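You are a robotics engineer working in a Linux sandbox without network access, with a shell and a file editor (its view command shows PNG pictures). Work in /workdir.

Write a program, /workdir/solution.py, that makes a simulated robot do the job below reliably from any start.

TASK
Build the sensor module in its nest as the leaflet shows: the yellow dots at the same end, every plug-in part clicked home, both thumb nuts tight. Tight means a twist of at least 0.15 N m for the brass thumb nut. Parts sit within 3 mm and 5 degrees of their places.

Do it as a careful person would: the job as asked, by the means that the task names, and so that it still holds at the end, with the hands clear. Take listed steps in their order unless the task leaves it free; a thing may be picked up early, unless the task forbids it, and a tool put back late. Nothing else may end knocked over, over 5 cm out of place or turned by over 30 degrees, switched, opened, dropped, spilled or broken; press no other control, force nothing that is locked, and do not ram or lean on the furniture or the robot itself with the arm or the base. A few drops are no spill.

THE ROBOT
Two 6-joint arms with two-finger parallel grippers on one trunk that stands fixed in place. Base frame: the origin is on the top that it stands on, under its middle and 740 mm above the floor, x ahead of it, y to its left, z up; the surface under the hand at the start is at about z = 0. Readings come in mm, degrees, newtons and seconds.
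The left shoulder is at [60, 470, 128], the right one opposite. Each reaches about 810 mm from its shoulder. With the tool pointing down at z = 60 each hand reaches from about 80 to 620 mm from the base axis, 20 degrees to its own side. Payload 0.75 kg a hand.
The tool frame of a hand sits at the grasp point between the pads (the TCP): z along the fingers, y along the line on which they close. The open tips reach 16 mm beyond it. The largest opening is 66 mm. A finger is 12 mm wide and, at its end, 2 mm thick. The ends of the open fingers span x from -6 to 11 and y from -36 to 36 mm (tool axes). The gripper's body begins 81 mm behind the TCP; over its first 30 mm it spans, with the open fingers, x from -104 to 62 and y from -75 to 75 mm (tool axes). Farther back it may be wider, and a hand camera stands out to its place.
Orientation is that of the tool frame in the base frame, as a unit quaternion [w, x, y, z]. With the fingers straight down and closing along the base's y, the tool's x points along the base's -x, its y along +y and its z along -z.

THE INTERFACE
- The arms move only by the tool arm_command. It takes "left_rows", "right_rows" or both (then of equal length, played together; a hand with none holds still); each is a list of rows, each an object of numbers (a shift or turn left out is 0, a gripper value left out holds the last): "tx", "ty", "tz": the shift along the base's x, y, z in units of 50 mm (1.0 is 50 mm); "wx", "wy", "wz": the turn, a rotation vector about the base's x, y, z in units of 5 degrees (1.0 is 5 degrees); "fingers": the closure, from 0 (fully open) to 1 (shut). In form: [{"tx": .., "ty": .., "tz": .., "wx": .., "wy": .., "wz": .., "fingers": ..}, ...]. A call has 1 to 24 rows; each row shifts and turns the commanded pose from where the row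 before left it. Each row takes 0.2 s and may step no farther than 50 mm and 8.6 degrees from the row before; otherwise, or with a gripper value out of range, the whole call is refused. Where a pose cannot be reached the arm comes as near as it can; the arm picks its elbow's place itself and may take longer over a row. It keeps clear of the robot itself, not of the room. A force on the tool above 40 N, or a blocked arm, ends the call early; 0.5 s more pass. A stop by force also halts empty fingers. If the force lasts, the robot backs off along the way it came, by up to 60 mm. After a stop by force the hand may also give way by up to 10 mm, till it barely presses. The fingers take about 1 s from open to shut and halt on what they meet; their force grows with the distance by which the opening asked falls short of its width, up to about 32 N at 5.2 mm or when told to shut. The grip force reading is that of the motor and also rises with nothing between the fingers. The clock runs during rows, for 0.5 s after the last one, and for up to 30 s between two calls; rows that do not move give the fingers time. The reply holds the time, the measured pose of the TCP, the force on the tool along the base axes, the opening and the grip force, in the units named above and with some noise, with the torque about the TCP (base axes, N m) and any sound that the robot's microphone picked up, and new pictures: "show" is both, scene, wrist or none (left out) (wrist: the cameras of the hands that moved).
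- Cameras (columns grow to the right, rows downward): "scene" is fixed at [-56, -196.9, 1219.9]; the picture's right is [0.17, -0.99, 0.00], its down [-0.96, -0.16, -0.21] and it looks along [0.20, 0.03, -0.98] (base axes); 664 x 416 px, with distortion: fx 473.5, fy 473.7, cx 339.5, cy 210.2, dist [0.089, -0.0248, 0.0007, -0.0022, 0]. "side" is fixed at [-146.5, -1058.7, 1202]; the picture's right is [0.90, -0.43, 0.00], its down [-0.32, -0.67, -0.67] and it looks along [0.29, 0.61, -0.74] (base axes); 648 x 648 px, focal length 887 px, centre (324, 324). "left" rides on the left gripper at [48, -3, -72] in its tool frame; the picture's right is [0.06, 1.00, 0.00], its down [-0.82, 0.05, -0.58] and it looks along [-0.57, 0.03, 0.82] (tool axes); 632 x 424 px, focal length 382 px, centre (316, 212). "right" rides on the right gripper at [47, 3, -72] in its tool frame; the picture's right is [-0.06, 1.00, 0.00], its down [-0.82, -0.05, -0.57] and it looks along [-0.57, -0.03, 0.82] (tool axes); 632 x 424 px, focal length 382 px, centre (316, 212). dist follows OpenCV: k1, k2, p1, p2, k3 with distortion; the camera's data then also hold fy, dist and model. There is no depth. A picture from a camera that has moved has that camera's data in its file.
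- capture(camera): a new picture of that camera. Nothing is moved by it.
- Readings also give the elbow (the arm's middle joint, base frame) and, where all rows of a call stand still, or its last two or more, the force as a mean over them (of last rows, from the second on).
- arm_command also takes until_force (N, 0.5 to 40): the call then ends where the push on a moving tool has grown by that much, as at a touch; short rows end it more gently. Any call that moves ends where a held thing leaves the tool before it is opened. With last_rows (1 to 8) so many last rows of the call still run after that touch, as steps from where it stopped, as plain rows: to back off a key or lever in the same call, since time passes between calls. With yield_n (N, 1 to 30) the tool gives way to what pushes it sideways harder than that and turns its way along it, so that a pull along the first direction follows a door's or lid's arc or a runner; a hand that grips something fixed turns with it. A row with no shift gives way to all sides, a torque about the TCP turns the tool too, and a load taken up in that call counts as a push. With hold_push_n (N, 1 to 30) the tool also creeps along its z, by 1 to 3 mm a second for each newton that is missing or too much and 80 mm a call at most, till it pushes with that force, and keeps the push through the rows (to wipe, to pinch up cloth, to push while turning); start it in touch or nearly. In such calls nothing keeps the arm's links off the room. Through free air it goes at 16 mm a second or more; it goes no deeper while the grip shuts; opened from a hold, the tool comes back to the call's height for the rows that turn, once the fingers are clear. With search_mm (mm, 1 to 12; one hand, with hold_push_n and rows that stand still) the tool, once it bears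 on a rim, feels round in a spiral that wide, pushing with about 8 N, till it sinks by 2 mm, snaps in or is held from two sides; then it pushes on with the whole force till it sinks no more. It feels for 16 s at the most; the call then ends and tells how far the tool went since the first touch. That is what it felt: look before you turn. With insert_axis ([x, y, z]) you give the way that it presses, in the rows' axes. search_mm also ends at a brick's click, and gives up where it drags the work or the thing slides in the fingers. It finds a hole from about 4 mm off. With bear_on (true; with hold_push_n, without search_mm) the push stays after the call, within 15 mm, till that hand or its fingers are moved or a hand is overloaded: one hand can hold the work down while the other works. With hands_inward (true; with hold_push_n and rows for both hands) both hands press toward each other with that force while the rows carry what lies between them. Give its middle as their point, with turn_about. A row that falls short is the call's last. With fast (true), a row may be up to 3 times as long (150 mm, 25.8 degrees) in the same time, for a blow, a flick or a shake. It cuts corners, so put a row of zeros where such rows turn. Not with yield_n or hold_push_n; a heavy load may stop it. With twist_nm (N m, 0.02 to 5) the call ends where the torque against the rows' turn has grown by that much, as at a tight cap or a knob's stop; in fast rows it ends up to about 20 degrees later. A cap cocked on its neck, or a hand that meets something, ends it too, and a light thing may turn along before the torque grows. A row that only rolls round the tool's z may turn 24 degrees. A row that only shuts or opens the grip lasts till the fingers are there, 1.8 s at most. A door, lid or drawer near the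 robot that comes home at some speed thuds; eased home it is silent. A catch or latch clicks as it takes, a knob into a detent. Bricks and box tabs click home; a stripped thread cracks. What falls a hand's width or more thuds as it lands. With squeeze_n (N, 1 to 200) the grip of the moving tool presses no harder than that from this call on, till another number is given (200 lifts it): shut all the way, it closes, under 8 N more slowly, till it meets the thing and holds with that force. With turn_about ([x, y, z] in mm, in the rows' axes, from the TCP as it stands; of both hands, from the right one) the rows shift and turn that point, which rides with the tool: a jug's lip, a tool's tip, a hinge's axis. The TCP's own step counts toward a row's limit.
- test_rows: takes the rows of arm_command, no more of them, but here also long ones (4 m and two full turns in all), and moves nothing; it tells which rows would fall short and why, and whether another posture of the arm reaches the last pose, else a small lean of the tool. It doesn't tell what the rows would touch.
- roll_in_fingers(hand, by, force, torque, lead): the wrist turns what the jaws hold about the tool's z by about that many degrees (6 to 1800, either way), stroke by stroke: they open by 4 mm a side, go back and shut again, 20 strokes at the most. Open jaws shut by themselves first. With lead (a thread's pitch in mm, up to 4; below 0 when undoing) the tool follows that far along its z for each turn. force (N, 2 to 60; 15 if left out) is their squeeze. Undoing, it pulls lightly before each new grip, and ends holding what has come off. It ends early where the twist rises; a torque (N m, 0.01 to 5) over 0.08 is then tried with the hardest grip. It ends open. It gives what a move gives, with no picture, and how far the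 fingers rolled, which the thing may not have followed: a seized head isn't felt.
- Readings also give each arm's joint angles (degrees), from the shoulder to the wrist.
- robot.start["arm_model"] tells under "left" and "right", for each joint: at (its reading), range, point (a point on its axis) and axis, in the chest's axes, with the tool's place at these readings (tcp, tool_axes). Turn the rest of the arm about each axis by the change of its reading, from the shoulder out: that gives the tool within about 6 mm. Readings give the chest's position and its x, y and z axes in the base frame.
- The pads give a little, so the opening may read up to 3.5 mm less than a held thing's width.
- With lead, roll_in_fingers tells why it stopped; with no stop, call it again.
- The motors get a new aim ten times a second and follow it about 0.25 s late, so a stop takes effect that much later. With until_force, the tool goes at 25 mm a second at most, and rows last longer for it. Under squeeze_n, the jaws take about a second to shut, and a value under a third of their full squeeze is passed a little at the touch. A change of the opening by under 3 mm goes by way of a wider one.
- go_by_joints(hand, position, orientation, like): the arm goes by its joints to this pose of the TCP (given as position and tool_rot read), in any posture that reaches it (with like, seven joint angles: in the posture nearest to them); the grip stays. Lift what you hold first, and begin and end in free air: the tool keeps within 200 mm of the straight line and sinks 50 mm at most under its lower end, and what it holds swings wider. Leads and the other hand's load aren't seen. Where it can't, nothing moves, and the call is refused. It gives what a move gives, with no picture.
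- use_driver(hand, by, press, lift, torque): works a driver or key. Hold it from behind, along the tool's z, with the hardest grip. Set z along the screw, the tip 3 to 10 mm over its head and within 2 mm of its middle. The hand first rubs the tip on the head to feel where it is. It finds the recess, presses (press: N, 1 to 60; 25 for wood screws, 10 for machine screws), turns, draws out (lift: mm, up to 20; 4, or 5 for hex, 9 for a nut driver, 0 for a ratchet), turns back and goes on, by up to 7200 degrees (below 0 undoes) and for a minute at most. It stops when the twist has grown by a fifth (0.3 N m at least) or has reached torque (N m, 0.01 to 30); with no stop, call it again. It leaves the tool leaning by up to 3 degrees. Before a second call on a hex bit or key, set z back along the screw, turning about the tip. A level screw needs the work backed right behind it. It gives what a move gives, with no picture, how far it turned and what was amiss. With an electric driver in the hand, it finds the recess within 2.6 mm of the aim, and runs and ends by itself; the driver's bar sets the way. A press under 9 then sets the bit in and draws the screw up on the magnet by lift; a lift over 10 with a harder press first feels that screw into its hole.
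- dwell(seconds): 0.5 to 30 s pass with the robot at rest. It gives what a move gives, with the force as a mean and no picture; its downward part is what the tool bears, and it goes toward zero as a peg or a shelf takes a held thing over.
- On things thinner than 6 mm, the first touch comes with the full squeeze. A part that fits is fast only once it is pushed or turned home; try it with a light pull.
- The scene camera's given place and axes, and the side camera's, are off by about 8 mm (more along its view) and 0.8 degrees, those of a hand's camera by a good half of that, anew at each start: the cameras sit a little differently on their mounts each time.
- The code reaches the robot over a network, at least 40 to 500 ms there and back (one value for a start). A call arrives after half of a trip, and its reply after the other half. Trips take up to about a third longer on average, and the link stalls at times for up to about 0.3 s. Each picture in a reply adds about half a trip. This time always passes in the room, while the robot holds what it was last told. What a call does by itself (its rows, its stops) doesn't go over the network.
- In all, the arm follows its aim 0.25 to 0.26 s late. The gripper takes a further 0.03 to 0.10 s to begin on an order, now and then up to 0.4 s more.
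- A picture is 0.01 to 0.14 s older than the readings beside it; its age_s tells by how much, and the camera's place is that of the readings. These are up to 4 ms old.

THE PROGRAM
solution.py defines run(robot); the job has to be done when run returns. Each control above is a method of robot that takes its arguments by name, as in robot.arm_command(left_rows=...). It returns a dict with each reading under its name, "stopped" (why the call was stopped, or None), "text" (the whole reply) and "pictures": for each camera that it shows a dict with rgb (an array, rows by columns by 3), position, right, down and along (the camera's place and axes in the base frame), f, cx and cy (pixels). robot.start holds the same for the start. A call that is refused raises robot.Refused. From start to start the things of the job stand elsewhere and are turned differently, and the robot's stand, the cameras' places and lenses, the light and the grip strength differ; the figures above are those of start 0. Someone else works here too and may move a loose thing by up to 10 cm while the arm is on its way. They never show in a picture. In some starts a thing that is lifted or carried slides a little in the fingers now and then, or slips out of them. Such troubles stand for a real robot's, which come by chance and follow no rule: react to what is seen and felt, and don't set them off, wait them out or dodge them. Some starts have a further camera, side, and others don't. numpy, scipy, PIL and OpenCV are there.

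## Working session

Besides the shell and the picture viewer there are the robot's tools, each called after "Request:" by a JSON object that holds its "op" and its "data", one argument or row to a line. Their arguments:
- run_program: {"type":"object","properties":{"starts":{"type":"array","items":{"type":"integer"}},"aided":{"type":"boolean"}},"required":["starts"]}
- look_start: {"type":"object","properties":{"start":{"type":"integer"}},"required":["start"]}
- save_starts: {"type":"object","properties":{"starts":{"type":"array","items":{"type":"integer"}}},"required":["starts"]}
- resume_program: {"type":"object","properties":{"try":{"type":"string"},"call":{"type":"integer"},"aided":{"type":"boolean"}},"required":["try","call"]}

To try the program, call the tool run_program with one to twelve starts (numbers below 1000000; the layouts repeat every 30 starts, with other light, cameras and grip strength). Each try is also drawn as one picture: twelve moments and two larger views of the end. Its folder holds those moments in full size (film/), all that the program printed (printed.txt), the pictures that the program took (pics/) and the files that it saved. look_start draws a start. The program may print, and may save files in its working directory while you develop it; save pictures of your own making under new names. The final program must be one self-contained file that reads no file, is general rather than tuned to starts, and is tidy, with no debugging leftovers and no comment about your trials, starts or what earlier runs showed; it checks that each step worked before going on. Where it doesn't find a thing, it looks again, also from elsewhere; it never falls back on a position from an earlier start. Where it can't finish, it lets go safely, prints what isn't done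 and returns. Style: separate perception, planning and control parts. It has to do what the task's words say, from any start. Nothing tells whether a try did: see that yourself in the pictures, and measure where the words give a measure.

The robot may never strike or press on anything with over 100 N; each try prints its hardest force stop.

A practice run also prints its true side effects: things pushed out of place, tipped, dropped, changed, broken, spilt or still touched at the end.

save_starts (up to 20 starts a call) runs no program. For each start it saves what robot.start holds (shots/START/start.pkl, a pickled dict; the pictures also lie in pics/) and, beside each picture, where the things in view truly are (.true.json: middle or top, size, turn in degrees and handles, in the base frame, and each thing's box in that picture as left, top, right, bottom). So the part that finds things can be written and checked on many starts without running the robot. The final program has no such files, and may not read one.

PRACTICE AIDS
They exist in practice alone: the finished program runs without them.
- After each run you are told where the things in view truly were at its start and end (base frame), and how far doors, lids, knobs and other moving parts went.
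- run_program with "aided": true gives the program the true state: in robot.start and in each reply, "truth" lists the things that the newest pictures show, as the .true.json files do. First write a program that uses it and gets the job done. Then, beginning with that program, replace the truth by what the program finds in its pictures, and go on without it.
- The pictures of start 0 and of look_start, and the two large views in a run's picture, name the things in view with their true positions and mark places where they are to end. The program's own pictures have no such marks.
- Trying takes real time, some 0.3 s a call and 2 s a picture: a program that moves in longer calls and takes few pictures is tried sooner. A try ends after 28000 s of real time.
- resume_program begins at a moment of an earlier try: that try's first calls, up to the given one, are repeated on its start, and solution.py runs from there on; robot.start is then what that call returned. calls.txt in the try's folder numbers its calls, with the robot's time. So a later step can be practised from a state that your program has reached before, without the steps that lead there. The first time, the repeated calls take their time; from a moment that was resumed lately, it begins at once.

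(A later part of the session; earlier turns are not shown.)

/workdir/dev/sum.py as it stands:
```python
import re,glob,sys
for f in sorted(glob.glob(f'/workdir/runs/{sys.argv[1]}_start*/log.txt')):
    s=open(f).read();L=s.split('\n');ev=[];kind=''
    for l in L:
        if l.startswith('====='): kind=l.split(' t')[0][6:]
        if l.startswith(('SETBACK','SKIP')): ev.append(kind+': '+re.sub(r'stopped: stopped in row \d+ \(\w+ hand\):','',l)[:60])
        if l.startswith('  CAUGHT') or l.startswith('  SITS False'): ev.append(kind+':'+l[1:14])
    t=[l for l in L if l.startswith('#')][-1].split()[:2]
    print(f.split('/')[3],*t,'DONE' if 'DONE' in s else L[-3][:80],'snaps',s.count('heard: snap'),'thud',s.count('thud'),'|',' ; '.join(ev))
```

Request:
{"op": "run_program", "data": {
  "starts": [76,71,98,60,61,63,64,65,66,69,70,72],
  "aided": true
}}

```text
start 76: the program ran to its end; ended at 1093 s after 457 calls; force stops 0; side effects: none; picture: runs/036_start76/film.png
truly, at the start (base frame, mm): circuit board middle [67.0, -265.0, 12.0], turned 173.0 degrees; clear cover middle [449.0, -338.0, 28.0], turned 176.0 degrees; spacer middle [106.0, 149.0, 7.0], turned 70.0 degrees; spacer middle [514.0, 318.0, 7.0], turned -44.0 degrees; spacer middle [178.0, 152.0, 7.0], turned -95.0 degrees; spacer middle [395.0, 157.0, 7.0], turned 84.0 degrees; terminal plug middle [295.0, 401.0, 20.0], turned 117.0 degrees; blade fuse middle [359.0, 354.0, 10.0], turned -173.0 degrees; blade fuse middle [104.0, 62.0, 5.0], turned 44.0 degrees; relay middle [364.0, 49.0, 16.0], turned -69.0 degrees; red sensor card middle [180.0, 258.0, 25.0], turned -83.0 degrees; blue sensor card middle [221.0, 414.0, 25.0], turned -83.0 degrees; yellow sensor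 card middle [168.0, 358.0, 25.0], turned -83.0 degrees; terminal plug middle [311.0, 349.0, 20.0], turned -49.0 degrees; brass thumb nut middle [505.0, 271.0, 8.0], turned 113.0 degrees; brass thumb nut middle [422.0, 243.0, 8.0], turned 96.0 degrees
truly, at the end (base frame, mm): circuit board middle [269.0, 1.0, 47.0], turned -90.0 degrees; clear cover middle [269.0, 0.0, 55.0], turned -90.0 degrees; spacer middle [285.0, 83.0, 35.0], turned 28.0 degrees; spacer middle [284.0, -82.0, 35.0], turned 32.0 degrees; spacer middle [256.0, 84.0, 35.0], turned -156.0 degrees; spacer middle [255.0, -82.0, 35.0], turned 150.0 degrees; terminal plug middle [269.0, -65.0, 57.0], turned -90.0 degrees; blade fuse middle [270.0, 49.0, 58.0], turned -90.0 degrees; blade fuse middle [270.0, 30.0, 58.0], turned -90.0 degrees; relay middle [269.0, 11.0, 61.0], turned 89.0 degrees; red sensor card middle [269.0, -8.0, 61.0], turned 89.0 degrees; blue sensor card middle [269.0, -27.0, 61.0], turned 89.0 degrees; yellow sensor card middle [269.0, -46.0, 61.0], turned 89.0 degrees; terminal plug middle [270.0, 68.0, 57.0], turned 89.0 degrees; brass thumb nut middle [271.0, 133.0, 41.0], turned 15.0 degrees; brass thumb nut middle [269.0, -131.0, 41.0], turned 97.0 degrees

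start 71: the program ran to its end; ended at 1102 s after 451 calls; force stops 0; side effects: none; picture: runs/036_start71/film.png
truly, at the start (base frame, mm): circuit board middle [194.0, -275.0, 5.0], turned -6.0 degrees; clear cover middle [379.0, -332.0, 28.0], turned -107.0 degrees; spacer middle [418.0, 314.0, 7.0], turned -112.0 degrees; spacer middle [343.0, 283.0, 15.0], turned -59.0 degrees; spacer middle [3.0, 262.0, 7.0], turned 36.0 degrees; spacer middle [365.0, 7.0, 7.0], turned 162.0 degrees; terminal plug middle [284.0, 305.0, 20.0], turned -114.0 degrees; blade fuse middle [92.0, 75.0, 5.0], turned 91.0 degrees; blade fuse middle [92.0, 211.0, 5.0], turned -162.0 degrees; relay middle [410.0, 132.0, 16.0], turned -148.0 degrees; red sensor card middle [190.0, 205.0, 25.0], turned -90.0 degrees; blue sensor card middle [250.0, 355.0, 25.0], turned -90.0 degrees; yellow sensor card middle [190.0, 305.0, 25.0], turned -90.0 degrees; terminal plug middle [220.0, 142.0, 7.0], turned 63.0 degrees; brass thumb nut middle [446.0, 358.0, 8.0], turned 116.0 degrees; brass thumb nut middle [421.0, 206.0, 8.0], turned 35.0 degrees
truly, at the end (base frame, mm): circuit board middle [220.0, -50.0, 47.0], turned -90.0 degrees; clear cover middle [219.0, -49.0, 56.0], turned 90.0 degrees; spacer middle [236.0, 33.0, 35.0], turned 161.0 degrees; spacer middle [206.0, 33.0, 35.0], turned -165.0 degrees; spacer middle [205.0, -132.0, 35.0], turned -58.0 degrees; spacer middle [235.0, -133.0, 35.0], turned -104.0 degrees; terminal plug middle [220.0, 17.0, 57.0], turned 90.0 degrees; blade fuse middle [220.0, -2.0, 58.0], turned -90.0 degrees; blade fuse middle [220.0, -21.0, 58.0], turned -90.0 degrees; relay middle [220.0, -40.0, 61.0], turned -90.0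 degrees; red sensor card middle [220.0, -59.0, 61.0], turned -91.0 degrees; blue sensor card middle [219.0, -78.0, 61.0], turned 89.0 degrees; yellow sensor card middle [219.0, -97.0, 61.0], turned 89.0 degrees; terminal plug middle [219.0, -116.0, 57.0], turned -91.0 degrees; brass thumb nut middle [221.0, 83.0, 41.0], turned 162.0 degrees; brass thumb nut middle [220.0, -181.0, 41.0], turned -11.0 degrees
nut: the left arm stopped: stopped in row 22 (left hand): the held thing left the tool; the commanded pose is now the measured one

start 98: the program ran to its end; ended at 1162 s after 514 calls; force stops 0; side effects: none; picture: runs/036_start98/film.png
truly, at the start (base frame, mm): circuit board middle [62.0, -316.0, 5.0], turned -166.0 degrees; clear cover middle [359.0, -305.0, 28.0], turned -94.0 degrees; spacer middle [264.0, 438.0, 15.0], turned 158.0 degrees; spacer middle [16.0, 267.0, 7.0], turned 52.0 degrees; spacer middle [120.0, 88.0, 7.0], turned -14.0 degrees; spacer middle [351.0, 161.0, 7.0], turned -129.0 degrees; terminal plug middle [229.0, 322.0, 20.0], turned -167.0 degrees; blade fuse middle [510.0, 359.0, 5.0], turned -106.0 degrees; blade fuse middle [377.0, 101.0, 5.0], turned 95.0 degrees; relay middle [564.0, 229.0, 16.0], turned 165.0 degrees; red sensor card middle [240.0, 255.0, 25.0], turned -90.0 degrees; blue sensor card middle [300.0, 405.0, 25.0], turned -90.0 degrees; yellow sensor card middle [240.0, 355.0, 25.0], turned -90.0 degrees; terminal plug middle [326.0, 291.0, 20.0], turned -32.0 degrees; brass thumb nut middle [270.0, 501.0, 8.0], turned -119.0 degrees; brass thumb nut middle [472.0, 255.0, 8.0], turned 8.0 degrees
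truly, at the end (base frame, mm): circuit board middle [270.0, 1.0, 47.0], turned -90.0 degrees; clear cover middle [270.0, 1.0, 55.0], turned 90.0 degrees; spacer middle [255.0, -82.0, 35.0], turned -43.0 degrees; spacer middle [285.0, 84.0, 35.0], turned 110.0 degrees; spacer middle [285.0, -82.0, 35.0], turned -85.0 degrees; spacer middle [256.0, 84.0, 35.0], turned 141.0 degrees; terminal plug middle [270.0, 68.0, 57.0], turned -90.0 degrees; blade fuse middle [269.0, 49.0, 58.0], turned -90.0 degrees; blade fuse middle [269.0, 30.0, 58.0], turned -90.0 degrees; relay middle [269.0, 11.0, 61.0], turned 90.0 degrees; red sensor card middle [270.0, -8.0, 61.0], turned 89.0 degrees; blue sensor card middle [270.0, -27.0, 61.0], turned 89.0 degrees; yellow sensor card middle [269.0, -46.0, 62.0], turned 90.0 degrees; terminal plug middle [269.0, -65.0, 57.0], turned -90.0 degrees; brass thumb nut middle [271.0, 133.0, 41.0], turned 15.0 degrees; brass thumb nut middle [270.0, -131.0, 41.0], turned -75.0 degrees
board: the board isn't where it was seen

start 60: the program ran to its end; ended at 1414 s after 532 calls; force stops 0; side effects: none; picture: runs/036_start60/film.png
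truly, at the start (base frame, mm): circuit board middle [89.0, -280.0, 5.0], turned -172.0 degrees; clear cover middle [415.0, -524.0, 28.0], turned -89.0 degrees; spacer middle [430.0, 93.0, 7.0], turned 147.0 degrees; spacer middle [168.0, 64.0, 7.0], turned -165.0 degrees; spacer middle [284.0, 397.0, 7.0], turned 35.0 degrees; spacer middle [475.0, 244.0, 7.0], turned -13.0 degrees; terminal plug middle [244.0, 280.0, 15.0], turned 59.0 degrees; blade fuse middle [381.0, -90.0, 5.0], turned 113.0 degrees; blade fuse middle [146.0, -94.0, 5.0], turned 145.0 degrees; relay middle [164.0, -147.0, 16.0], turned -65.0 degrees; red sensor card middle [237.0, 159.0, 25.0], turned -92.0 degrees; blue sensor card middle [301.0, 308.0, 25.0], turned -92.0 degrees; yellow sensor card middle [239.0, 259.0, 25.0], turned -92.0 degrees; terminal plug middle [62.0, 175.0, 12.0], turned -12.0 degrees; brass thumb nut middle [387.0, 301.0, 16.0], turned 164.0 degrees; brass thumb nut middle [352.0, 180.0, 16.0], turned -28.0 degrees
truly, at the end (base frame, mm): circuit board middle [270.0, -100.0, 47.0], turned -90.0 degrees; clear cover middle [269.0, -99.0, 55.0], turned 90.0 degrees; spacer middle [285.0, -17.0, 35.0], turned -82.0 degrees; spacer middle [256.0, -16.0, 35.0], turned 16.0 degrees; spacer middle [255.0, -182.0, 35.0], turned -77.0 degrees; spacer middle [285.0, -182.0, 35.0], turned -124.0 degrees; terminal plug middle [269.0, -166.0, 57.0], turned -90.0 degrees; blade fuse middle [269.0, -52.0, 58.0], turned -90.0 degrees; blade fuse middle [269.0, -71.0, 58.0], turned -90.0 degrees; relay middle [270.0, -90.0, 61.0], turned -90.0 degrees; red sensor card middle [270.0, -109.0, 61.0], turned -90.0 degrees; blue sensor card middle [270.0, -128.0, 61.0], turned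 -90.0 degrees; yellow sensor card middle [270.0, -147.0, 61.0], turned 88.0 degrees; terminal plug middle [270.0, -33.0, 58.0], turned -90.0 degrees; brass thumb nut middle [271.0, 33.0, 41.0], turned -55.0 degrees; brass thumb nut middle [270.0, -231.0, 41.0], turned -109.0 degrees
board: the right arm stopped: stopped in row 8 (right hand): the held thing left the tool; the commanded pose is now the measured one

start 61: the program ran to its end; ended at 1386 s after 532 calls; force stops 0; side effects: none; picture: runs/036_start61/film.png
truly, at the start (base frame, mm): circuit board middle [22.0, -265.0, 5.0], turned -149.0 degrees; clear cover middle [330.0, -478.0, 28.0], turned -88.0 degrees; spacer middle [533.0, 148.0, 7.0], turned 42.0 degrees; spacer middle [368.0, -157.0, 7.0], turned 98.0 degrees; spacer middle [72.0, 197.0, 7.0], turned -34.0 degrees; spacer middle [302.0, -200.0, 7.0], turned -21.0 degrees; terminal plug middle [332.0, 172.0, 20.0], turned 94.0 degrees; blade fuse middle [222.0, 344.0, 5.0], turned 78.0 degrees; blade fuse middle [359.0, 14.0, 5.0], turned 161.0 degrees; relay middle [335.0, 277.0, 24.0], turned -129.0 degrees; red sensor card middle [190.0, 105.0, 25.0], turned -90.0 degrees; blue sensor card middle [250.0, 255.0, 25.0], turned -90.0 degrees; yellow sensor card middle [190.0, 205.0, 25.0], turned -90.0 degrees; terminal plug middle [346.0, 138.0, 20.0], turned 50.0 degrees; brass thumb nut middle [462.0, 82.0, 8.0], turned 147.0 degrees; brass thumb nut middle [368.0, -70.0, 8.0], turned 111.0 degrees
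truly, at the end (base frame, mm): circuit board middle [219.0, -149.0, 47.0], turned -90.0 degrees; clear cover middle [220.0, -150.0, 55.0], turned 89.0 degrees; spacer middle [234.0, -232.0, 35.0], turned -165.0 degrees; spacer middle [235.0, -67.0, 35.0], turned 122.0 degrees; spacer middle [205.0, -232.0, 35.0], turned -126.0 degrees; spacer middle [206.0, -66.0, 35.0], turned 51.0 degrees; terminal plug middle [219.0, -215.0, 57.0], turned -90.0 degrees; blade fuse middle [219.0, -120.0, 58.0], turned -90.0 degrees; blade fuse middle [219.0, -101.0, 58.0], turned -90.0 degrees; relay middle [220.0, -139.0, 61.0], turned -91.0 degrees; red sensor card middle [219.0, -158.0, 61.0], turned -90.0 degrees; blue sensor card middle [220.0, -177.0, 61.0], turned 89.0 degrees; yellow sensor card middle [219.0, -196.0, 61.0], turned -90.0 degrees; terminal plug middle [220.0, -82.0, 57.0], turned -90.0 degrees; brass thumb nut middle [219.0, -281.0, 41.0], turned 106.0 degrees; brass thumb nut middle [221.0, -17.0, 41.0], turned 91.0 degrees
spacer: the spacer isn't where it was seen
yellow card: the fingers don't get down to the yellow card

start 63: the program ran to its end; ended at 1257 s after 491 calls; force stops 0; side effects: none; picture: runs/036_start63/film.png
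truly, at the start (base frame, mm): circuit board middle [8.0, -250.0, 5.0], turned 92.0 degrees; clear cover middle [340.0, -293.0, 28.0], turned 96.0 degrees; spacer middle [313.0, 140.0, 7.0], turned 76.0 degrees; spacer middle [371.0, 453.0, 7.0], turned 19.0 degrees; spacer middle [418.0, 104.0, 7.0], turned 147.0 degrees; spacer middle [307.0, -38.0, 7.0], turned -153.0 degrees; terminal plug middle [301.0, 304.0, 20.0], turned -9.0 degrees; blade fuse middle [210.0, 186.0, 13.0], turned 104.0 degrees; blade fuse middle [373.0, -72.0, 5.0], turned 137.0 degrees; relay middle [197.0, 282.0, 24.0], turned -32.0 degrees; red sensor card middle [169.0, 224.0, 25.0], turned -95.0 degrees; blue sensor card middle [243.0, 368.0, 25.0], turned -95.0 degrees; yellow sensor card middle [179.0, 323.0, 25.0], turned -95.0 degrees; terminal plug middle [284.0, 150.0, 7.0], turned 102.0 degrees; brass thumb nut middle [486.0, 298.0, 8.0], turned 171.0 degrees; brass thumb nut middle [362.0, 91.0, 8.0], turned 135.0 degrees
truly, at the end (base frame, mm): circuit board middle [220.0, -50.0, 47.0], turned -90.0 degrees; clear cover middle [221.0, -50.0, 55.0], turned 90.0 degrees; spacer middle [235.0, -132.0, 35.0], turned -177.0 degrees; spacer middle [236.0, 33.0, 35.0], turned -38.0 degrees; spacer middle [205.0, -132.0, 35.0], turned -23.0 degrees; spacer middle [206.0, 34.0, 35.0], turned 117.0 degrees; terminal plug middle [219.0, -116.0, 57.0], turned -90.0 degrees; blade fuse middle [220.0, -2.0, 58.0], turned -90.0 degrees; blade fuse middle [220.0, -21.0, 58.0], turned -90.0 degrees; relay middle [220.0, -40.0, 61.0], turned -90.0 degrees; red sensor card middle [219.0, -59.0, 61.0], turned 89.0 degrees; blue sensor card middle [219.0, -78.0, 61.0], turned 90.0 degrees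; yellow sensor card middle [220.0, -97.0, 61.0], turned 90.0 degrees; terminal plug middle [220.0, 17.0, 57.0], turned 89.0 degrees; brass thumb nut middle [220.0, -181.0, 41.0], turned -143.0 degrees; brass thumb nut middle [221.0, 83.0, 41.0], turned -125.0 degrees

start 64: the program ran to its end; ended at 1111 s after 466 calls; force stops 0; side effects: none; picture: runs/036_start64/film.png
truly, at the start (base frame, mm): circuit board middle [44.0, -223.0, 7.0], turned 26.0 degrees; clear cover middle [473.0, -395.0, 28.0], turned 0.0 degrees; spacer middle [334.0, -41.0, 7.0], turned -155.0 degrees; spacer middle [292.0, 520.0, 7.0], turned 117.0 degrees; spacer middle [182.0, -21.0, 7.0], turned -134.0 degrees; spacer middle [110.0, 50.0, 7.0], turned 40.0 degrees; terminal plug middle [131.0, 330.0, 12.0], turned 131.0 degrees; blade fuse middle [355.0, 390.0, 13.0], turned 108.0 degrees; blade fuse middle [394.0, 132.0, 5.0], turned 42.0 degrees; relay middle [515.0, 471.0, 16.0], turned 93.0 degrees; red sensor card middle [240.0, 255.0, 25.0], turned -90.0 degrees; blue sensor card middle [300.0, 405.0, 25.0], turned -90.0 degrees; yellow sensor card middle [240.0, 355.0, 25.0], turned -90.0 degrees; terminal plug middle [161.0, 237.0, 12.0], turned -7.0 degrees; brass thumb nut middle [409.0, 363.0, 16.0], turned 61.0 degrees; brass thumb nut middle [331.0, 326.0, 16.0], turned -68.0 degrees
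truly, at the end (base frame, mm): circuit board middle [270.0, 0.0, 47.0], turned -90.0 degrees; clear cover middle [270.0, 0.0, 55.0], turned -90.0 degrees; spacer middle [256.0, 83.0, 35.0], turned 85.0 degrees; spacer middle [284.0, -82.0, 35.0], turned -76.0 degrees; spacer middle [285.0, 83.0, 35.0], turned -156.0 degrees; spacer middle [254.0, -82.0, 35.0], turned 62.0 degrees; terminal plug middle [269.0, -66.0, 57.0], turned -91.0 degrees; blade fuse middle [270.0, 29.0, 58.0], turned -90.0 degrees; blade fuse middle [270.0, 48.0, 58.0], turned -90.0 degrees; relay middle [270.0, 10.0, 61.0], turned 90.0 degrees; red sensor card middle [270.0, -9.0, 61.0], turned 89.0 degrees; blue sensor card middle [270.0, -28.0, 62.0], turned 89.0 degrees; yellow sensor card middle [270.0, -47.0, 61.0], turned 89.0 degrees; terminal plug middle [270.0, 67.0, 57.0], turned -90.0 degrees; brass thumb nut middle [270.0, -131.0, 41.0], turned 60.0 degrees; brass thumb nut middle [271.0, 133.0, 41.0], turned 80.0 degrees
spacer: the spacer isn't where it was seen
nut: the right arm stopped: stopped in row 22 (right hand): the held thing left the tool; the commanded pose is now the measured one

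start 65: the program ran to its end; ended at 1320 s after 532 calls; force stops 0; side effects: none; picture: runs/036_start65/film.png
truly, at the start (base frame, mm): circuit board middle [100.0, -292.0, 14.0], turned -161.0 degrees; clear cover middle [480.0, -366.0, 28.0], turned -175.0 degrees; spacer middle [432.0, 390.0, 6.0], turned -93.0 degrees; spacer middle [80.0, 226.0, 7.0], turned -130.0 degrees; spacer middle [384.0, -65.0, 7.0], turned -112.0 degrees; spacer middle [253.0, 492.0, 7.0], turned 59.0 degrees; terminal plug middle [382.0, 470.0, 7.0], turned 101.0 degrees; blade fuse middle [210.0, 486.0, 5.0], turned 5.0 degrees; blade fuse middle [469.0, 52.0, 5.0], turned -33.0 degrees; relay middle [310.0, 471.0, 7.0], turned 65.0 degrees; red sensor card middle [240.0, 255.0, 25.0], turned -90.0 degrees; blue sensor card middle [300.0, 405.0, 25.0], turned -90.0 degrees; yellow sensor card middle [240.0, 355.0, 25.0], turned -90.0 degrees; terminal plug middle [300.0, 305.0, 21.0], turned -90.0 degrees; brass thumb nut middle [477.0, 342.0, 8.0], turned 101.0 degrees; brass thumb nut middle [575.0, 223.0, 8.0], turned -47.0 degrees
truly, at the end (base frame, mm): circuit board middle [270.0, 1.0, 47.0], turned -91.0 degrees; clear cover middle [270.0, -1.0, 56.0], turned 89.0 degrees; spacer middle [285.0, -82.0, 35.0], turned 125.0 degrees; spacer middle [256.0, 83.0, 35.0], turned 176.0 degrees; spacer middle [255.0, -82.0, 35.0], turned 177.0 degrees; spacer middle [286.0, 83.0, 35.0], turned -19.0 degrees; terminal plug middle [271.0, 67.0, 57.0], turned -91.0 degrees; blade fuse middle [270.0, 29.0, 58.0], turned -91.0 degrees; blade fuse middle [270.0, 48.0, 58.0], turned -91.0 degrees; relay middle [270.0, 11.0, 62.0], turned -91.0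 degrees; red sensor card middle [270.0, -9.0, 61.0], turned 89.0 degrees; blue sensor card middle [270.0, -28.0, 61.0], turned 89.0 degrees; yellow sensor card middle [269.0, -47.0, 61.0], turned 89.0 degrees; terminal plug middle [269.0, -66.0, 58.0], turned -91.0 degrees; brass thumb nut middle [271.0, 132.0, 41.0], turned 153.0 degrees; brass thumb nut middle [269.0, -132.0, 41.0], turned -101.0 degrees
nut: the left arm stopped: stopped in row 22 (left hand): the held thing left the tool; the commanded pose is now the measured one

start 66: the program ran to its end; ended at 1417 s after 567 calls; force stops 0; side effects: none; picture: runs/036_start66/film.png
truly, at the start (base frame, mm): circuit board middle [104.0, -301.0, 5.0], turned -156.0 degrees; clear cover middle [411.0, -203.0, 28.0], turned -108.0 degrees; spacer middle [409.0, 191.0, 7.0], turned -46.0 degrees; spacer middle [373.0, 76.0, 7.0], turned 65.0 degrees; spacer middle [458.0, 74.0, 7.0], turned 149.0 degrees; spacer middle [418.0, 56.0, 7.0], turned 69.0 degrees; terminal plug middle [93.0, 338.0, 12.0], turned -88.0 degrees; blade fuse middle [470.0, 209.0, 5.0], turned 78.0 degrees; blade fuse middle [384.0, -15.0, 5.0], turned 131.0 degrees; relay middle [193.0, 506.0, 16.0], turned 83.0 degrees; red sensor card middle [240.0, 255.0, 25.0], turned -90.0 degrees; blue sensor card middle [300.0, 405.0, 25.0], turned -90.0 degrees; yellow sensor card middle [240.0, 355.0, 25.0], turned -90.0 degrees; terminal plug middle [91.0, 251.0, 12.0], turned -177.0 degrees; brass thumb nut middle [353.0, 439.0, 16.0], turned 157.0 degrees; brass thumb nut middle [387.0, 317.0, 16.0], turned 81.0 degrees
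truly, at the end (base frame, mm): circuit board middle [271.0, 1.0, 47.0], turned -90.0 degrees; clear cover middle [271.0, 0.0, 55.0], turned 90.0 degrees; spacer middle [285.0, -82.0, 35.0], turned -18.0 degrees; spacer middle [256.0, 84.0, 35.0], turned 9.0 degrees; spacer middle [286.0, 83.0, 35.0], turned -118.0 degrees; spacer middle [255.0, -82.0, 35.0], turned -16.0 degrees; terminal plug middle [270.0, -65.0, 57.0], turned 89.0 degrees; blade fuse middle [270.0, 30.0, 58.0], turned -90.0 degrees; blade fuse middle [271.0, 49.0, 58.0], turned -90.0 degrees; relay middle [271.0, 11.0, 61.0], turned 90.0 degrees; red sensor card middle [271.0, -8.0, 61.0], turned 89.0 degrees; blue sensor card middle [271.0, -27.0, 62.0], turned 89.0 degrees; yellow sensor card middle [271.0, -46.0, 61.0], turned 89.0 degrees; terminal plug middle [272.0, 68.0, 57.0], turned -90.0 degrees; brass thumb nut middle [271.0, 133.0, 41.0], turned -23.0 degrees; brass thumb nut middle [271.0, -131.0, 41.0], turned -116.0 degrees
spacer: the spacer isn't where it was seen
nut: the right arm stopped: stopped in row 12 (right hand): the held thing left the tool; the commanded pose is now the measured one

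start 69: the program ran to its end; ended at 1032 s after 442 calls; force stops 0; side effects: none; picture: runs/036_start69/film.png
truly, at the start (base frame, mm): circuit board middle [108.0, -274.0, 5.0], turned -111.0 degrees; clear cover middle [380.0, -162.0, 28.0], turned 88.0 degrees; spacer middle [248.0, 477.0, 7.0], turned -2.0 degrees; spacer middle [440.0, 287.0, 7.0], turned -132.0 degrees; spacer middle [439.0, -28.0, 7.0], turned 42.0 degrees; spacer middle [369.0, 76.0, 7.0], turned 153.0 degrees; terminal plug middle [292.0, 360.0, 21.0], turned -88.0 degrees; blade fuse middle [524.0, 368.0, 5.0], turned 164.0 degrees; blade fuse middle [139.0, 125.0, 5.0], turned -116.0 degrees; relay middle [396.0, 420.0, 24.0], turned 56.0 degrees; red sensor card middle [236.0, 258.0, 25.0], turned -88.0 degrees; blue sensor card middle [290.0, 410.0, 25.0], turned -88.0 degrees; yellow sensor card middle [232.0, 358.0, 25.0], turned -88.0 degrees; terminal plug middle [409.0, 196.0, 12.0], turned 63.0 degrees; brass thumb nut middle [502.0, 313.0, 8.0], turned -148.0 degrees; brass thumb nut middle [415.0, 156.0, 8.0], turned 87.0 degrees
truly, at the end (base frame, mm): circuit board middle [270.0, -1.0, 47.0], turned -91.0 degrees; clear cover middle [270.0, -1.0, 56.0], turned -91.0 degrees; spacer middle [254.0, -83.0, 35.0], turned 67.0 degrees; spacer middle [284.0, -83.0, 35.0], turned 176.0 degrees; spacer middle [286.0, 83.0, 35.0], turned 50.0 degrees; spacer middle [256.0, 83.0, 35.0], turned 56.0 degrees; terminal plug middle [271.0, 66.0, 57.0], turned -90.0 degrees; blade fuse middle [270.0, 28.0, 58.0], turned -91.0 degrees; blade fuse middle [270.0, 47.0, 58.0], turned -91.0 degrees; relay middle [270.0, 9.0, 61.0], turned 90.0 degrees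; red sensor card middle [270.0, -10.0, 62.0], turned 89.0 degrees; blue sensor card middle [270.0, -29.0, 61.0], turned 89.0 degrees; yellow sensor card middle [269.0, -48.0, 61.0], turned 88.0 degrees; terminal plug middle [269.0, -67.0, 58.0], turned -91.0 degrees; brass thumb nut middle [269.0, -132.0, 41.0], turned -140.0 degrees; brass thumb nut middle [271.0, 132.0, 41.0], turned 173.0 degrees
nut: the left arm stopped: stopped in row 22 (left hand): the held thing left the tool; the commanded pose is now the measured one

start 70: the program ran to its end; ended at 1313 s after 523 calls; force stops 0; side effects: none; picture: runs/036_start70/film.png
truly, at the start (base frame, mm): circuit board middle [72.0, -217.0, 5.0], turned -86.0 degrees; clear cover middle [399.0, -423.0, 28.0], turned 103.0 degrees; spacer middle [440.0, 113.0, 7.0], turned -26.0 degrees; spacer middle [174.0, -39.0, 7.0], turned 167.0 degrees; spacer middle [447.0, -22.0, 7.0], turned -104.0 degrees; spacer middle [351.0, 85.0, 7.0], turned -178.0 degrees; terminal plug middle [320.0, 239.0, 20.0], turned 2.0 degrees; blade fuse middle [484.0, 357.0, 5.0], turned 155.0 degrees; blade fuse middle [369.0, -179.0, 5.0], turned -112.0 degrees; relay middle [98.0, 22.0, 16.0], turned 117.0 degrees; red sensor card middle [240.0, 155.0, 25.0], turned -90.0 degrees; blue sensor card middle [300.0, 305.0, 25.0], turned -90.0 degrees; yellow sensor card middle [240.0, 255.0, 25.0], turned -90.0 degrees; terminal plug middle [383.0, 180.0, 20.0], turned 35.0 degrees; brass thumb nut middle [524.0, 216.0, 8.0], turned -144.0 degrees; brass thumb nut middle [438.0, 63.0, 8.0], turned -44.0 degrees
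truly, at the end (base frame, mm): circuit board middle [270.0, -100.0, 47.0], turned -90.0 degrees; clear cover middle [270.0, -100.0, 55.0], turned 89.0 degrees; spacer middle [254.0, -182.0, 35.0], turned -122.0 degrees; spacer middle [256.0, -16.0, 35.0], turned -27.0 degrees; spacer middle [284.0, -182.0, 35.0], turned -109.0 degrees; spacer middle [285.0, -16.0, 35.0], turned 161.0 degrees; terminal plug middle [270.0, -166.0, 57.0], turned -90.0 degrees; blade fuse middle [270.0, -52.0, 58.0], turned -90.0 degrees; blade fuse middle [270.0, -71.0, 58.0], turned -90.0 degrees; relay middle [270.0, -90.0, 61.0], turned -90.0 degrees; red sensor card middle [270.0, -109.0, 61.0], turned -91.0 degrees; blue sensor card middle [270.0, -128.0, 61.0], turned 90.0 degrees; yellow sensor card middle [270.0, -147.0, 61.0], turned 89.0 degrees; terminal plug middle [271.0, -33.0, 58.0], turned 90.0 degrees; brass thumb nut middle [269.0, -231.0, 41.0], turned -133.0 degrees; brass thumb nut middle [271.0, 33.0, 41.0], turned -23.0 degrees
cover: the right arm stopped: stopped in row 5 (right hand): the held thing left the tool; the commanded pose is now the measured one

start 72: the program ran to its end; ended at 1161 s after 469 calls; force stops 0; side effects: none; picture: runs/036_start72/film.png
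truly, at the start (base frame, mm): circuit board middle [79.0, -285.0, 5.0], turned 42.0 degrees; clear cover middle [378.0, -404.0, 28.0], turned -85.0 degrees; spacer middle [489.0, 318.0, 7.0], turned 21.0 degrees; spacer middle [263.0, 221.0, 15.0], turned 159.0 degrees; spacer middle [348.0, 414.0, 15.0], turned 140.0 degrees; spacer middle [404.0, 489.0, 7.0], turned 28.0 degrees; terminal plug middle [300.0, 355.0, 21.0], turned -90.0 degrees; blade fuse middle [93.0, 170.0, 5.0], turned 137.0 degrees; blade fuse middle [308.0, 322.0, 15.0], turned -106.0 degrees; relay middle [389.0, 174.0, 16.0], turned 24.0 degrees; red sensor card middle [240.0, 255.0, 25.0], turned -90.0 degrees; blue sensor card middle [300.0, 405.0, 25.0], turned -90.0 degrees; yellow sensor card middle [240.0, 355.0, 25.0], turned -90.0 degrees; terminal plug middle [151.0, 350.0, 12.0], turned 58.0 degrees; brass thumb nut middle [409.0, 342.0, 16.0], turned -107.0 degrees; brass thumb nut middle [372.0, 298.0, 16.0], turned -173.0 degrees
truly, at the end (base frame, mm): circuit board middle [270.0, 1.0, 47.0], turned -91.0 degrees; clear cover middle [270.0, 0.0, 55.0], turned 89.0 degrees; spacer middle [284.0, -82.0, 35.0], turned -65.0 degrees; spacer middle [256.0, 84.0, 35.0], turned 4.0 degrees; spacer middle [286.0, 83.0, 35.0], turned -92.0 degrees; terminal plug middle [269.0, -66.0, 57.0], turned -91.0 degrees; blade fuse middle [270.0, 29.0, 58.0], turned -91.0 degrees; blade fuse middle [271.0, 48.0, 58.0], turned -91.0 degrees; relay middle [270.0, 10.0, 61.0], turned 89.0 degrees; red sensor card middle [270.0, -9.0, 61.0], turned 89.0 degrees; blue sensor card middle [270.0, -28.0, 61.0], turned 89.0 degrees; yellow sensor card middle [270.0, -47.0, 61.0], turned 89.0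 degrees; terminal plug middle [271.0, 67.0, 57.0], turned 89.0 degrees; brass thumb nut middle [269.0, -131.0, 41.0], turned -171.0 degrees; brass thumb nut middle [271.0, 133.0, 41.0], turned 84.0 degrees; board rest middle [250.0, -330.0, 7.0], turned -90.0 degrees
spacer: the spacer isn't where it was seen
nut: the nut isn't where it was seen
```

```bash
cd /workdir && python3 dev/sum.py 036 | cut -c1-330; grep -A1 "fit confirm spacer" runs/036_start72/log.txt | grep TRUE; ls runs/036_start72
```

```text
036_start60 #532 t1413.7 DONE snaps 8 thud 0 | board: SETBACK the right arm  the held thing left the tool; the com ; red card: CAUGHT False
036_start61 #532 t1386.3 DONE snaps 8 thud 0 | spacer: SETBACK the spacer isn't where it was seen ; yellow card: SETBACK the fingers don't get down to the yellow card
036_start63 #491 t1256.4 DONE snaps 8 thud 0 | 
036_start64 #466 t1111.4 DONE snaps 8 thud 0 | spacer: SETBACK the spacer isn't where it was seen ; nut: SETBACK the right arm  the held thing left the tool; the com
036_start65 #532 t1320.3 DONE snaps 8 thud 0 | nut: SETBACK the left arm  the held thing left the tool; the comm
036_start66 #567 t1417.1 DONE snaps 8 thud 0 | spacer: SETBACK the spacer isn't where it was seen ; nut: SETBACK the right arm  the held thing left the tool; the com
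036_start69 #442 t1031.8 DONE snaps 8 thud 0 | nut: SETBACK the left arm  the held thing left the tool; the comm
036_start70 #523 t1313.3 DONE snaps 8 thud 0 | plug: CAUGHT False ; cover: SETBACK the right arm  the held thing left the tool; the com
036_start71 #451 t1102.4 DONE snaps 8 thud 0 | nut: SETBACK the left arm  the held thing left the tool; the comm
036_start72 #469 t1161.0 DONE snaps 8 thud 0 | spacer: SETBACK the spacer isn't where it was seen ; nut: SETBACK the nut isn't where it was seen
036_start76 #457 t1092.8 DONE snaps 8 thud 0 | 
036_start98 #514 t1162.1 DONE snaps 8 thud 0 | board: SETBACK the board isn't where it was seen ; red card: CAUGHT True ; blue card: CAUGHT True ; relay: CAUGHT True ; fuse: CAUGHT False ; fuse: CAUGHT True ; fuse: CAUGHT True ; plug: CAUGHT True ; plug: CAUGHT True
  TRUE [255.0, 82.0, 35.0] tilt 0 yaw 4.0 [28.0, 42.0]
  TRUE [286.0, 82.0, 35.0] tilt 0 yaw -92.0 [28.0, 42.0]
  TRUE [255.0, -84.0, 35.0] tilt 0 yaw 113.0 [28.0, 42.0]
  TRUE [286.0, -84.0, 35.0] tilt 0 yaw -64.0 [28.0, 42.0]
calls.txt
ck_104.pkl
ck_122.pkl
ck_141.pkl
ck_157.pkl
ck_179.pkl
ck_196.pkl
ck_215.pkl
ck_251.pkl
ck_28.pkl
ck_282.pkl
ck_301.pkl
ck_325.pkl
ck_385.pkl
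ck_44.pkl
ck_62.pkl
ck_89.pkl
film
film.png
log.txt
pics
printed.txt
shots
solution.py
v001_judged_red_card.jpg
v002_judged_red_card.jpg
v003_judged_red_card.jpg
v004_judged_red_card.jpg
v005_judged_blue_card.jpg
v006_judged_blue_card.jpg
v007_judged_blue_card.jpg
v008_judged_blue_card.jpg
v009_judged_plug.jpg
v010_judged_plug.jpg
v011_judged_plug.jpg
v012_judged_plug.jpg
v013_judged_plug.jpg
v014_judged_plug.jpg
v015_judged_plug.jpg
v016_judged_plug.jpg
v017_judged_plug.jpg
v018_judged_plug.jpg
v019_judged_plug.jpg
v020_judged_plug.jpg
v021_judged_fuse.jpg
v022_judged_fuse.jpg
v023_judged_yellow_card.jpg
v024_judged_yellow_card.jpg
v025_judged_yellow_card.jpg
v026_judged_fuse.jpg
v027_judged_fuse.jpg
v028_judged_yellow_card.jpg
v029_judged_nut.jpg
v030_judged_nut.jpg
v031_judged_yellow_card.jpg
v032_judged_yellow_card.jpg
v033_judged_yellow_card.jpg
v034_judged_yellow_card.jpg
v035_judged_fuse.jpg
v036_judged_fuse.jpg
v037_judged_fuse.jpg
v038_judged_fuse.jpg
v039_judged_nut.jpg
v040_judged_yellow_card.jpg
v041_judged_nut.jpg
v042_judged_yellow_card.jpg
v043_judged_nut.jpg
v044_judged_fuse.jpg
v045_judged_fuse.jpg
v046_judged_nut.jpg
v047_judged_nut.jpg
v048_judged_nut.jpg
v049_judged_nut.jpg
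v050_judged_nut.jpg
v051_judged_nut.jpg
v052_judged_nut.jpg
v053_judged_nut.jpg
v054_judged_nut.jpg
v055_judged_nut.jpg
v056_judged_fuse.jpg
v057_judged_nut.jpg
v058_judged_nut.jpg
v059_judged_nut.jpg
v060_judged_nut.jpg
v061_judged_nut.jpg
v062_judged_nut.jpg
v063_judged_nut.jpg
v064_judged_nut.jpg
v065_judged_fuse.jpg
v066_judged_fuse.jpg
v067_judged_relay.jpg
v068_judged_relay.jpg
v069_judged_relay.jpg
v070_judged_relay.jpg
v071_judged_relay.jpg
v072_judged_relay.jpg
v073_judged_relay.jpg
v074_judged_relay.jpg
v075_judged_spacer.jpg
v076_judged_spacer.jpg
v077_judged_spacer.jpg
v078_judged_spacer.jpg
v079_judged_spacer.jpg
v080_judged_spacer.jpg
v081_judged_spacer.jpg
v082_judged_spacer.jpg
v083_judged_spacer.jpg
v084_judged_spacer.jpg
v085_judged_spacer.jpg
v086_judged_spacer.jpg
v087_judged_relay.jpg
v088_judged_spacer.jpg
v089_judged_spacer.jpg
v090_judged_spacer.jpg
v091_judged_relay.jpg
v092_judged_relay.jpg
v093_judged_relay.jpg
v094_judged_relay.jpg
v095_judged_relay.jpg
v096_judged_relay.jpg
v097_judged_relay.jpg
v098_judged_spacer.jpg
v099_judged_relay.jpg
v100_judged_spacer.jpg
v101_inspect_tray.jpg
v102_judged_blue_card.jpg
v103_judged_blue_card.jpg
v104_judged_blue_card.jpg
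v105_judged_blue_card.jpg
v106_judged_spacer.jpg
v107_judged_spacer.jpg
v108_judged_spacer.jpg
v109_judged_spacer.jpg
v110_judged_spacer.jpg
v111_judged_spacer.jpg
v112_inspect_spacer.jpg
v113_refit_spacer.jpg
v114_hand_spacer.jpg
v115_sight_housing.jpg
v116_confirm_spacer.jpg
v117_judged_spacer.jpg
v118_judged_spacer.jpg
v119_judged_spacer.jpg
v120_inspect_spacer.jpg
v121_refit_spacer.jpg
v122_hand_spacer.jpg
v123_sight_housing.jpg
v124_confirm_spacer.jpg
v125_inspect_tray.jpg
v126_judged_red_card.jpg
v127_judged_red_card.jpg
v128_judged_red_card.jpg
v129_judged_red_card.jpg
v130_judged_spacer.jpg
v131_judged_spacer.jpg
v132_judged_spacer.jpg
v133_judged_spacer.jpg
v134_judged_spacer.jpg
v135_judged_spacer.jpg
v136_judged_spacer.jpg
v137_judged_spacer.jpg
v138_judged_spacer.jpg
v139_inspect_spacer.jpg
v140_refit_spacer.jpg
v141_judged_nut.jpg
v142_judged_nut.jpg
v143_judged_nut.jpg
v144_judged_nut.jpg
v145_judged_nut.jpg
v146_judged_nut.jpg
v147_judged_nut.jpg
v148_judged_nut.jpg
v149_judged_nut.jpg
v150_judged_fuse.jpg
v151_judged_spacer.jpg
v152_judged_spacer.jpg
v153_judged_spacer.jpg
v154_inspect_spacer.jpg
v155_refit_spacer.jpg
v156_hand_spacer.jpg
v157_sight_housing.jpg
v158_sight_housing.jpg
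v159_confirm_spacer.jpg
v160_inspect_tray.jpg
v161_judged_spacer.jpg
v162_judged_spacer.jpg
v163_judged_spacer.jpg
v164_inspect_spacer.jpg
v165_refit_spacer.jpg
v166_hand_spacer.jpg
v167_sight_housing.jpg
v168_confirm_spacer.jpg
v169_inspect_board.jpg
v170_sight_housing.jpg
v171_refit_board.jpg
v172_hand_board.jpg
v173_hand_board.jpg
v174_confirm_board.jpg
v175_inspect_tray.jpg
v176_judged_red_card.jpg
v177_judged_red_card.jpg
v178_judged_red_card.jpg
v179_judged_red_card.jpg
v180_judged_plug.jpg
v181_judged_plug.jpg
v182_judged_plug.jpg
v183_judged_plug.jpg
v184_judged_fuse.jpg
v185_judged_fuse.jpg
v186_judged_yellow_card.jpg
v187_judged_yellow_card.jpg
v188_judged_fuse.jpg
v189_judged_nut.jpg
v190_judged_fuse.jpg
v191_judged_nut.jpg
v192_judged_nut.jpg
v193_judged_nut.jpg
v194_inspect_red_card.jpg
v195_refit_red_card.jpg
v196_hand_red_card.jpg
v197_sight_board.jpg
v198_sight_board.jpg
v199_lean_in_socket_red_card.jpg
v200_inspect_tray.jpg
v201_judged_blue_card.jpg
v202_judged_blue_card.jpg
v203_judged_blue_card.jpg
v204_judged_blue_card.jpg
v205_judged_yellow_card.jpg
v206_judged_yellow_card.jpg
v207_judged_fuse.jpg
v208_judged_fuse.jpg
v209_judged_yellow_card.jpg
v210_judged_yellow_card.jpg
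v211_judged_yellow_card.jpg
v212_judged_yellow_card.jpg
v213_judged_fuse.jpg
v214_judged_fuse.jpg
v215_inspect_blue_card.jpg
v216_refit_blue_card.jpg
v217_hand_blue_card.jpg
v218_sight_board.jpg
v219_sight_board.jpg
v220_lean_in_socket_blue_card.jpg
v221_inspect_tray.jpg
v222_judged_plug.jpg
v223_judged_plug.jpg
v224_judged_plug.jpg
v225_judged_plug.jpg
v226_judged_plug.jpg
v227_judged_plug.jpg
v228_judged_yellow_card.jpg
v229_judged_yellow_card.jpg
v230_judged_yellow_card.jpg
v231_judged_yellow_card.jpg
v232_judged_fuse.jpg
v233_judged_fuse.jpg
v234_inspect_yellow_card.jpg
v235_refit_yellow_card.jpg
v236_hand_yellow_card.jpg
v237_sight_board.jpg
v238_sight_board.jpg
v239_lean_in_socket_yellow_card.jpg
v240_judged_relay.jpg
v241_judged_relay.jpg
v242_judged_relay.jpg
v243_judged_relay.jpg
v244_judged_relay.jpg
v245_judged_relay.jpg
v246_judged_relay.jpg
v247_judged_relay.jpg
v248_inspect_relay.jpg
v249_refit_relay.jpg
v250_hand_relay.jpg
v251_sight_board.jpg
v252_sight_board.jpg
v253_lean_in_socket_relay.jpg
v254_judged_fuse.jpg
v255_judged_fuse.jpg
v256_judged_nut.jpg
v257_judged_yellow_card.jpg
v258_judged_yellow_card.jpg
v259_judged_nut.jpg
v260_judged_nut.jpg
v261_judged_fuse.jpg
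v262_judged_nut.jpg
v263_judged_fuse.jpg
v264_inspect_fuse.jpg
v265_refit_fuse.jpg
v266_hand_fuse.jpg
v267_sight_board.jpg
v268_sight_board.jpg
v269_lean_in_socket_fuse.jpg
v270_inspect_tray.jpg
v271_judged_nut.jpg
v272_judged_nut.jpg
v273_judged_nut.jpg
v274_judged_nut.jpg
v275_judged_nut.jpg
v276_judged_nut.jpg
v277_judged_nut.jpg
v278_judged_nut.jpg
v279_judged_nut.jpg
v280_judged_fuse.jpg
v281_judged_fuse.jpg
v282_judged_yellow_card.jpg
v283_judged_yellow_card.jpg
v284_judged_fuse.jpg
v285_judged_fuse.jpg
v286_judged_yellow_card.jpg
v287_judged_nut.jpg
v288_judged_yellow_card.jpg
v289_judged_nut.jpg
v290_judged_nut.jpg
v291_judged_nut.jpg
v292_judged_nut.jpg
v293_judged_nut.jpg
v294_judged_nut.jpg
v295_judged_nut.jpg
v296_judged_nut.jpg
v297_judged_nut.jpg
v298_judged_nut.jpg
v299_inspect_fuse.jpg
v300_refit_fuse.jpg
v301_hand_fuse.jpg
v302_refit_fuse.jpg
v303_hand_fuse.jpg
v304_sight_board.jpg
v305_sight_board.jpg
v306_lean_in_socket_fuse.jpg
v307_judged_plug.jpg
v308_judged_plug.jpg
v309_judged_plug.jpg
v310_judged_plug.jpg
v311_judged_plug.jpg
v312_judged_plug.jpg
v313_inspect_plug.jpg
v314_refit_plug.jpg
v315_hand_plug.jpg
v316_refit_plug.jpg
v317_hand_plug.jpg
v318_sight_board.jpg
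v319_sight_board.jpg
v320_lean_in_socket_plug.jpg
v321_inspect_tray.jpg
v322_judged_plug.jpg
v323_judged_plug.jpg
v324_judged_plug.jpg
v325_judged_plug.jpg
v326_judged_plug.jpg
v327_judged_plug.jpg
v328_inspect_plug.jpg
v329_refit_plug.jpg
v330_hand_plug.jpg
v331_sight_board.jpg
v332_sight_board.jpg
v333_lean_in_socket_plug.jpg
v334_inspect_cover.jpg
v335_sight_housing.jpg
v336_refit_cover.jpg
v337_hand_cover.jpg
v338_hand_cover.jpg
v339_confirm_cover.jpg
v340_inspect_tray.jpg
v341_judged_nut.jpg
v342_judged_nut.jpg
v343_judged_nut.jpg
v344_judged_nut.jpg
v345_judged_nut.jpg
v346_judged_nut.jpg
v347_judged_nut.jpg
v348_judged_nut.jpg
v349_judged_nut.jpg
v350_inspect_nut.jpg
v351_sight_module.jpg
v352_refit_nut.jpg
v353_hand_nut.jpg
v354_confirm_nut.jpg
v355_sight_module.jpg
v356_sight_module.jpg
v357_inspect_tray.jpg
v358_judged_nut.jpg
v359_judged_nut.jpg
v360_judged_nut.jpg
v361_judged_nut.jpg
v362_judged_nut.jpg
v363_judged_nut.jpg
v364_judged_nut.jpg
v365_judged_nut.jpg
v366_judged_nut.jpg
v367_inspect_nut.jpg
v368_refit_nut.jpg
v369_inspect_tray.jpg
v370_judged_nut.jpg
v371_judged_nut.jpg
v372_judged_nut.jpg
v373_judged_nut.jpg
v374_judged_nut.jpg
v375_judged_nut.jpg
v376_judged_nut.jpg
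v377_judged_nut.jpg
v378_judged_nut.jpg
v379_inspect_nut.jpg
v380_inspect_nut.jpg
v381_inspect_tray.jpg
v382_judged_nut.jpg
v383_judged_nut.jpg
v384_judged_nut.jpg
v385_judged_nut.jpg
v386_judged_nut.jpg
v387_judged_nut.jpg
v388_judged_nut.jpg
v389_judged_nut.jpg
v390_judged_nut.jpg
v391_judged_fuse.jpg
v392_inspect_nut.jpg
v393_refit_nut.jpg
v394_hand_nut.jpg
v395_sight_module.jpg
v396_refit_nut.jpg
v397_hand_nut.jpg
v398_confirm_nut.jpg
v399_sight_module.jpg
v400_sight_module.jpg
```

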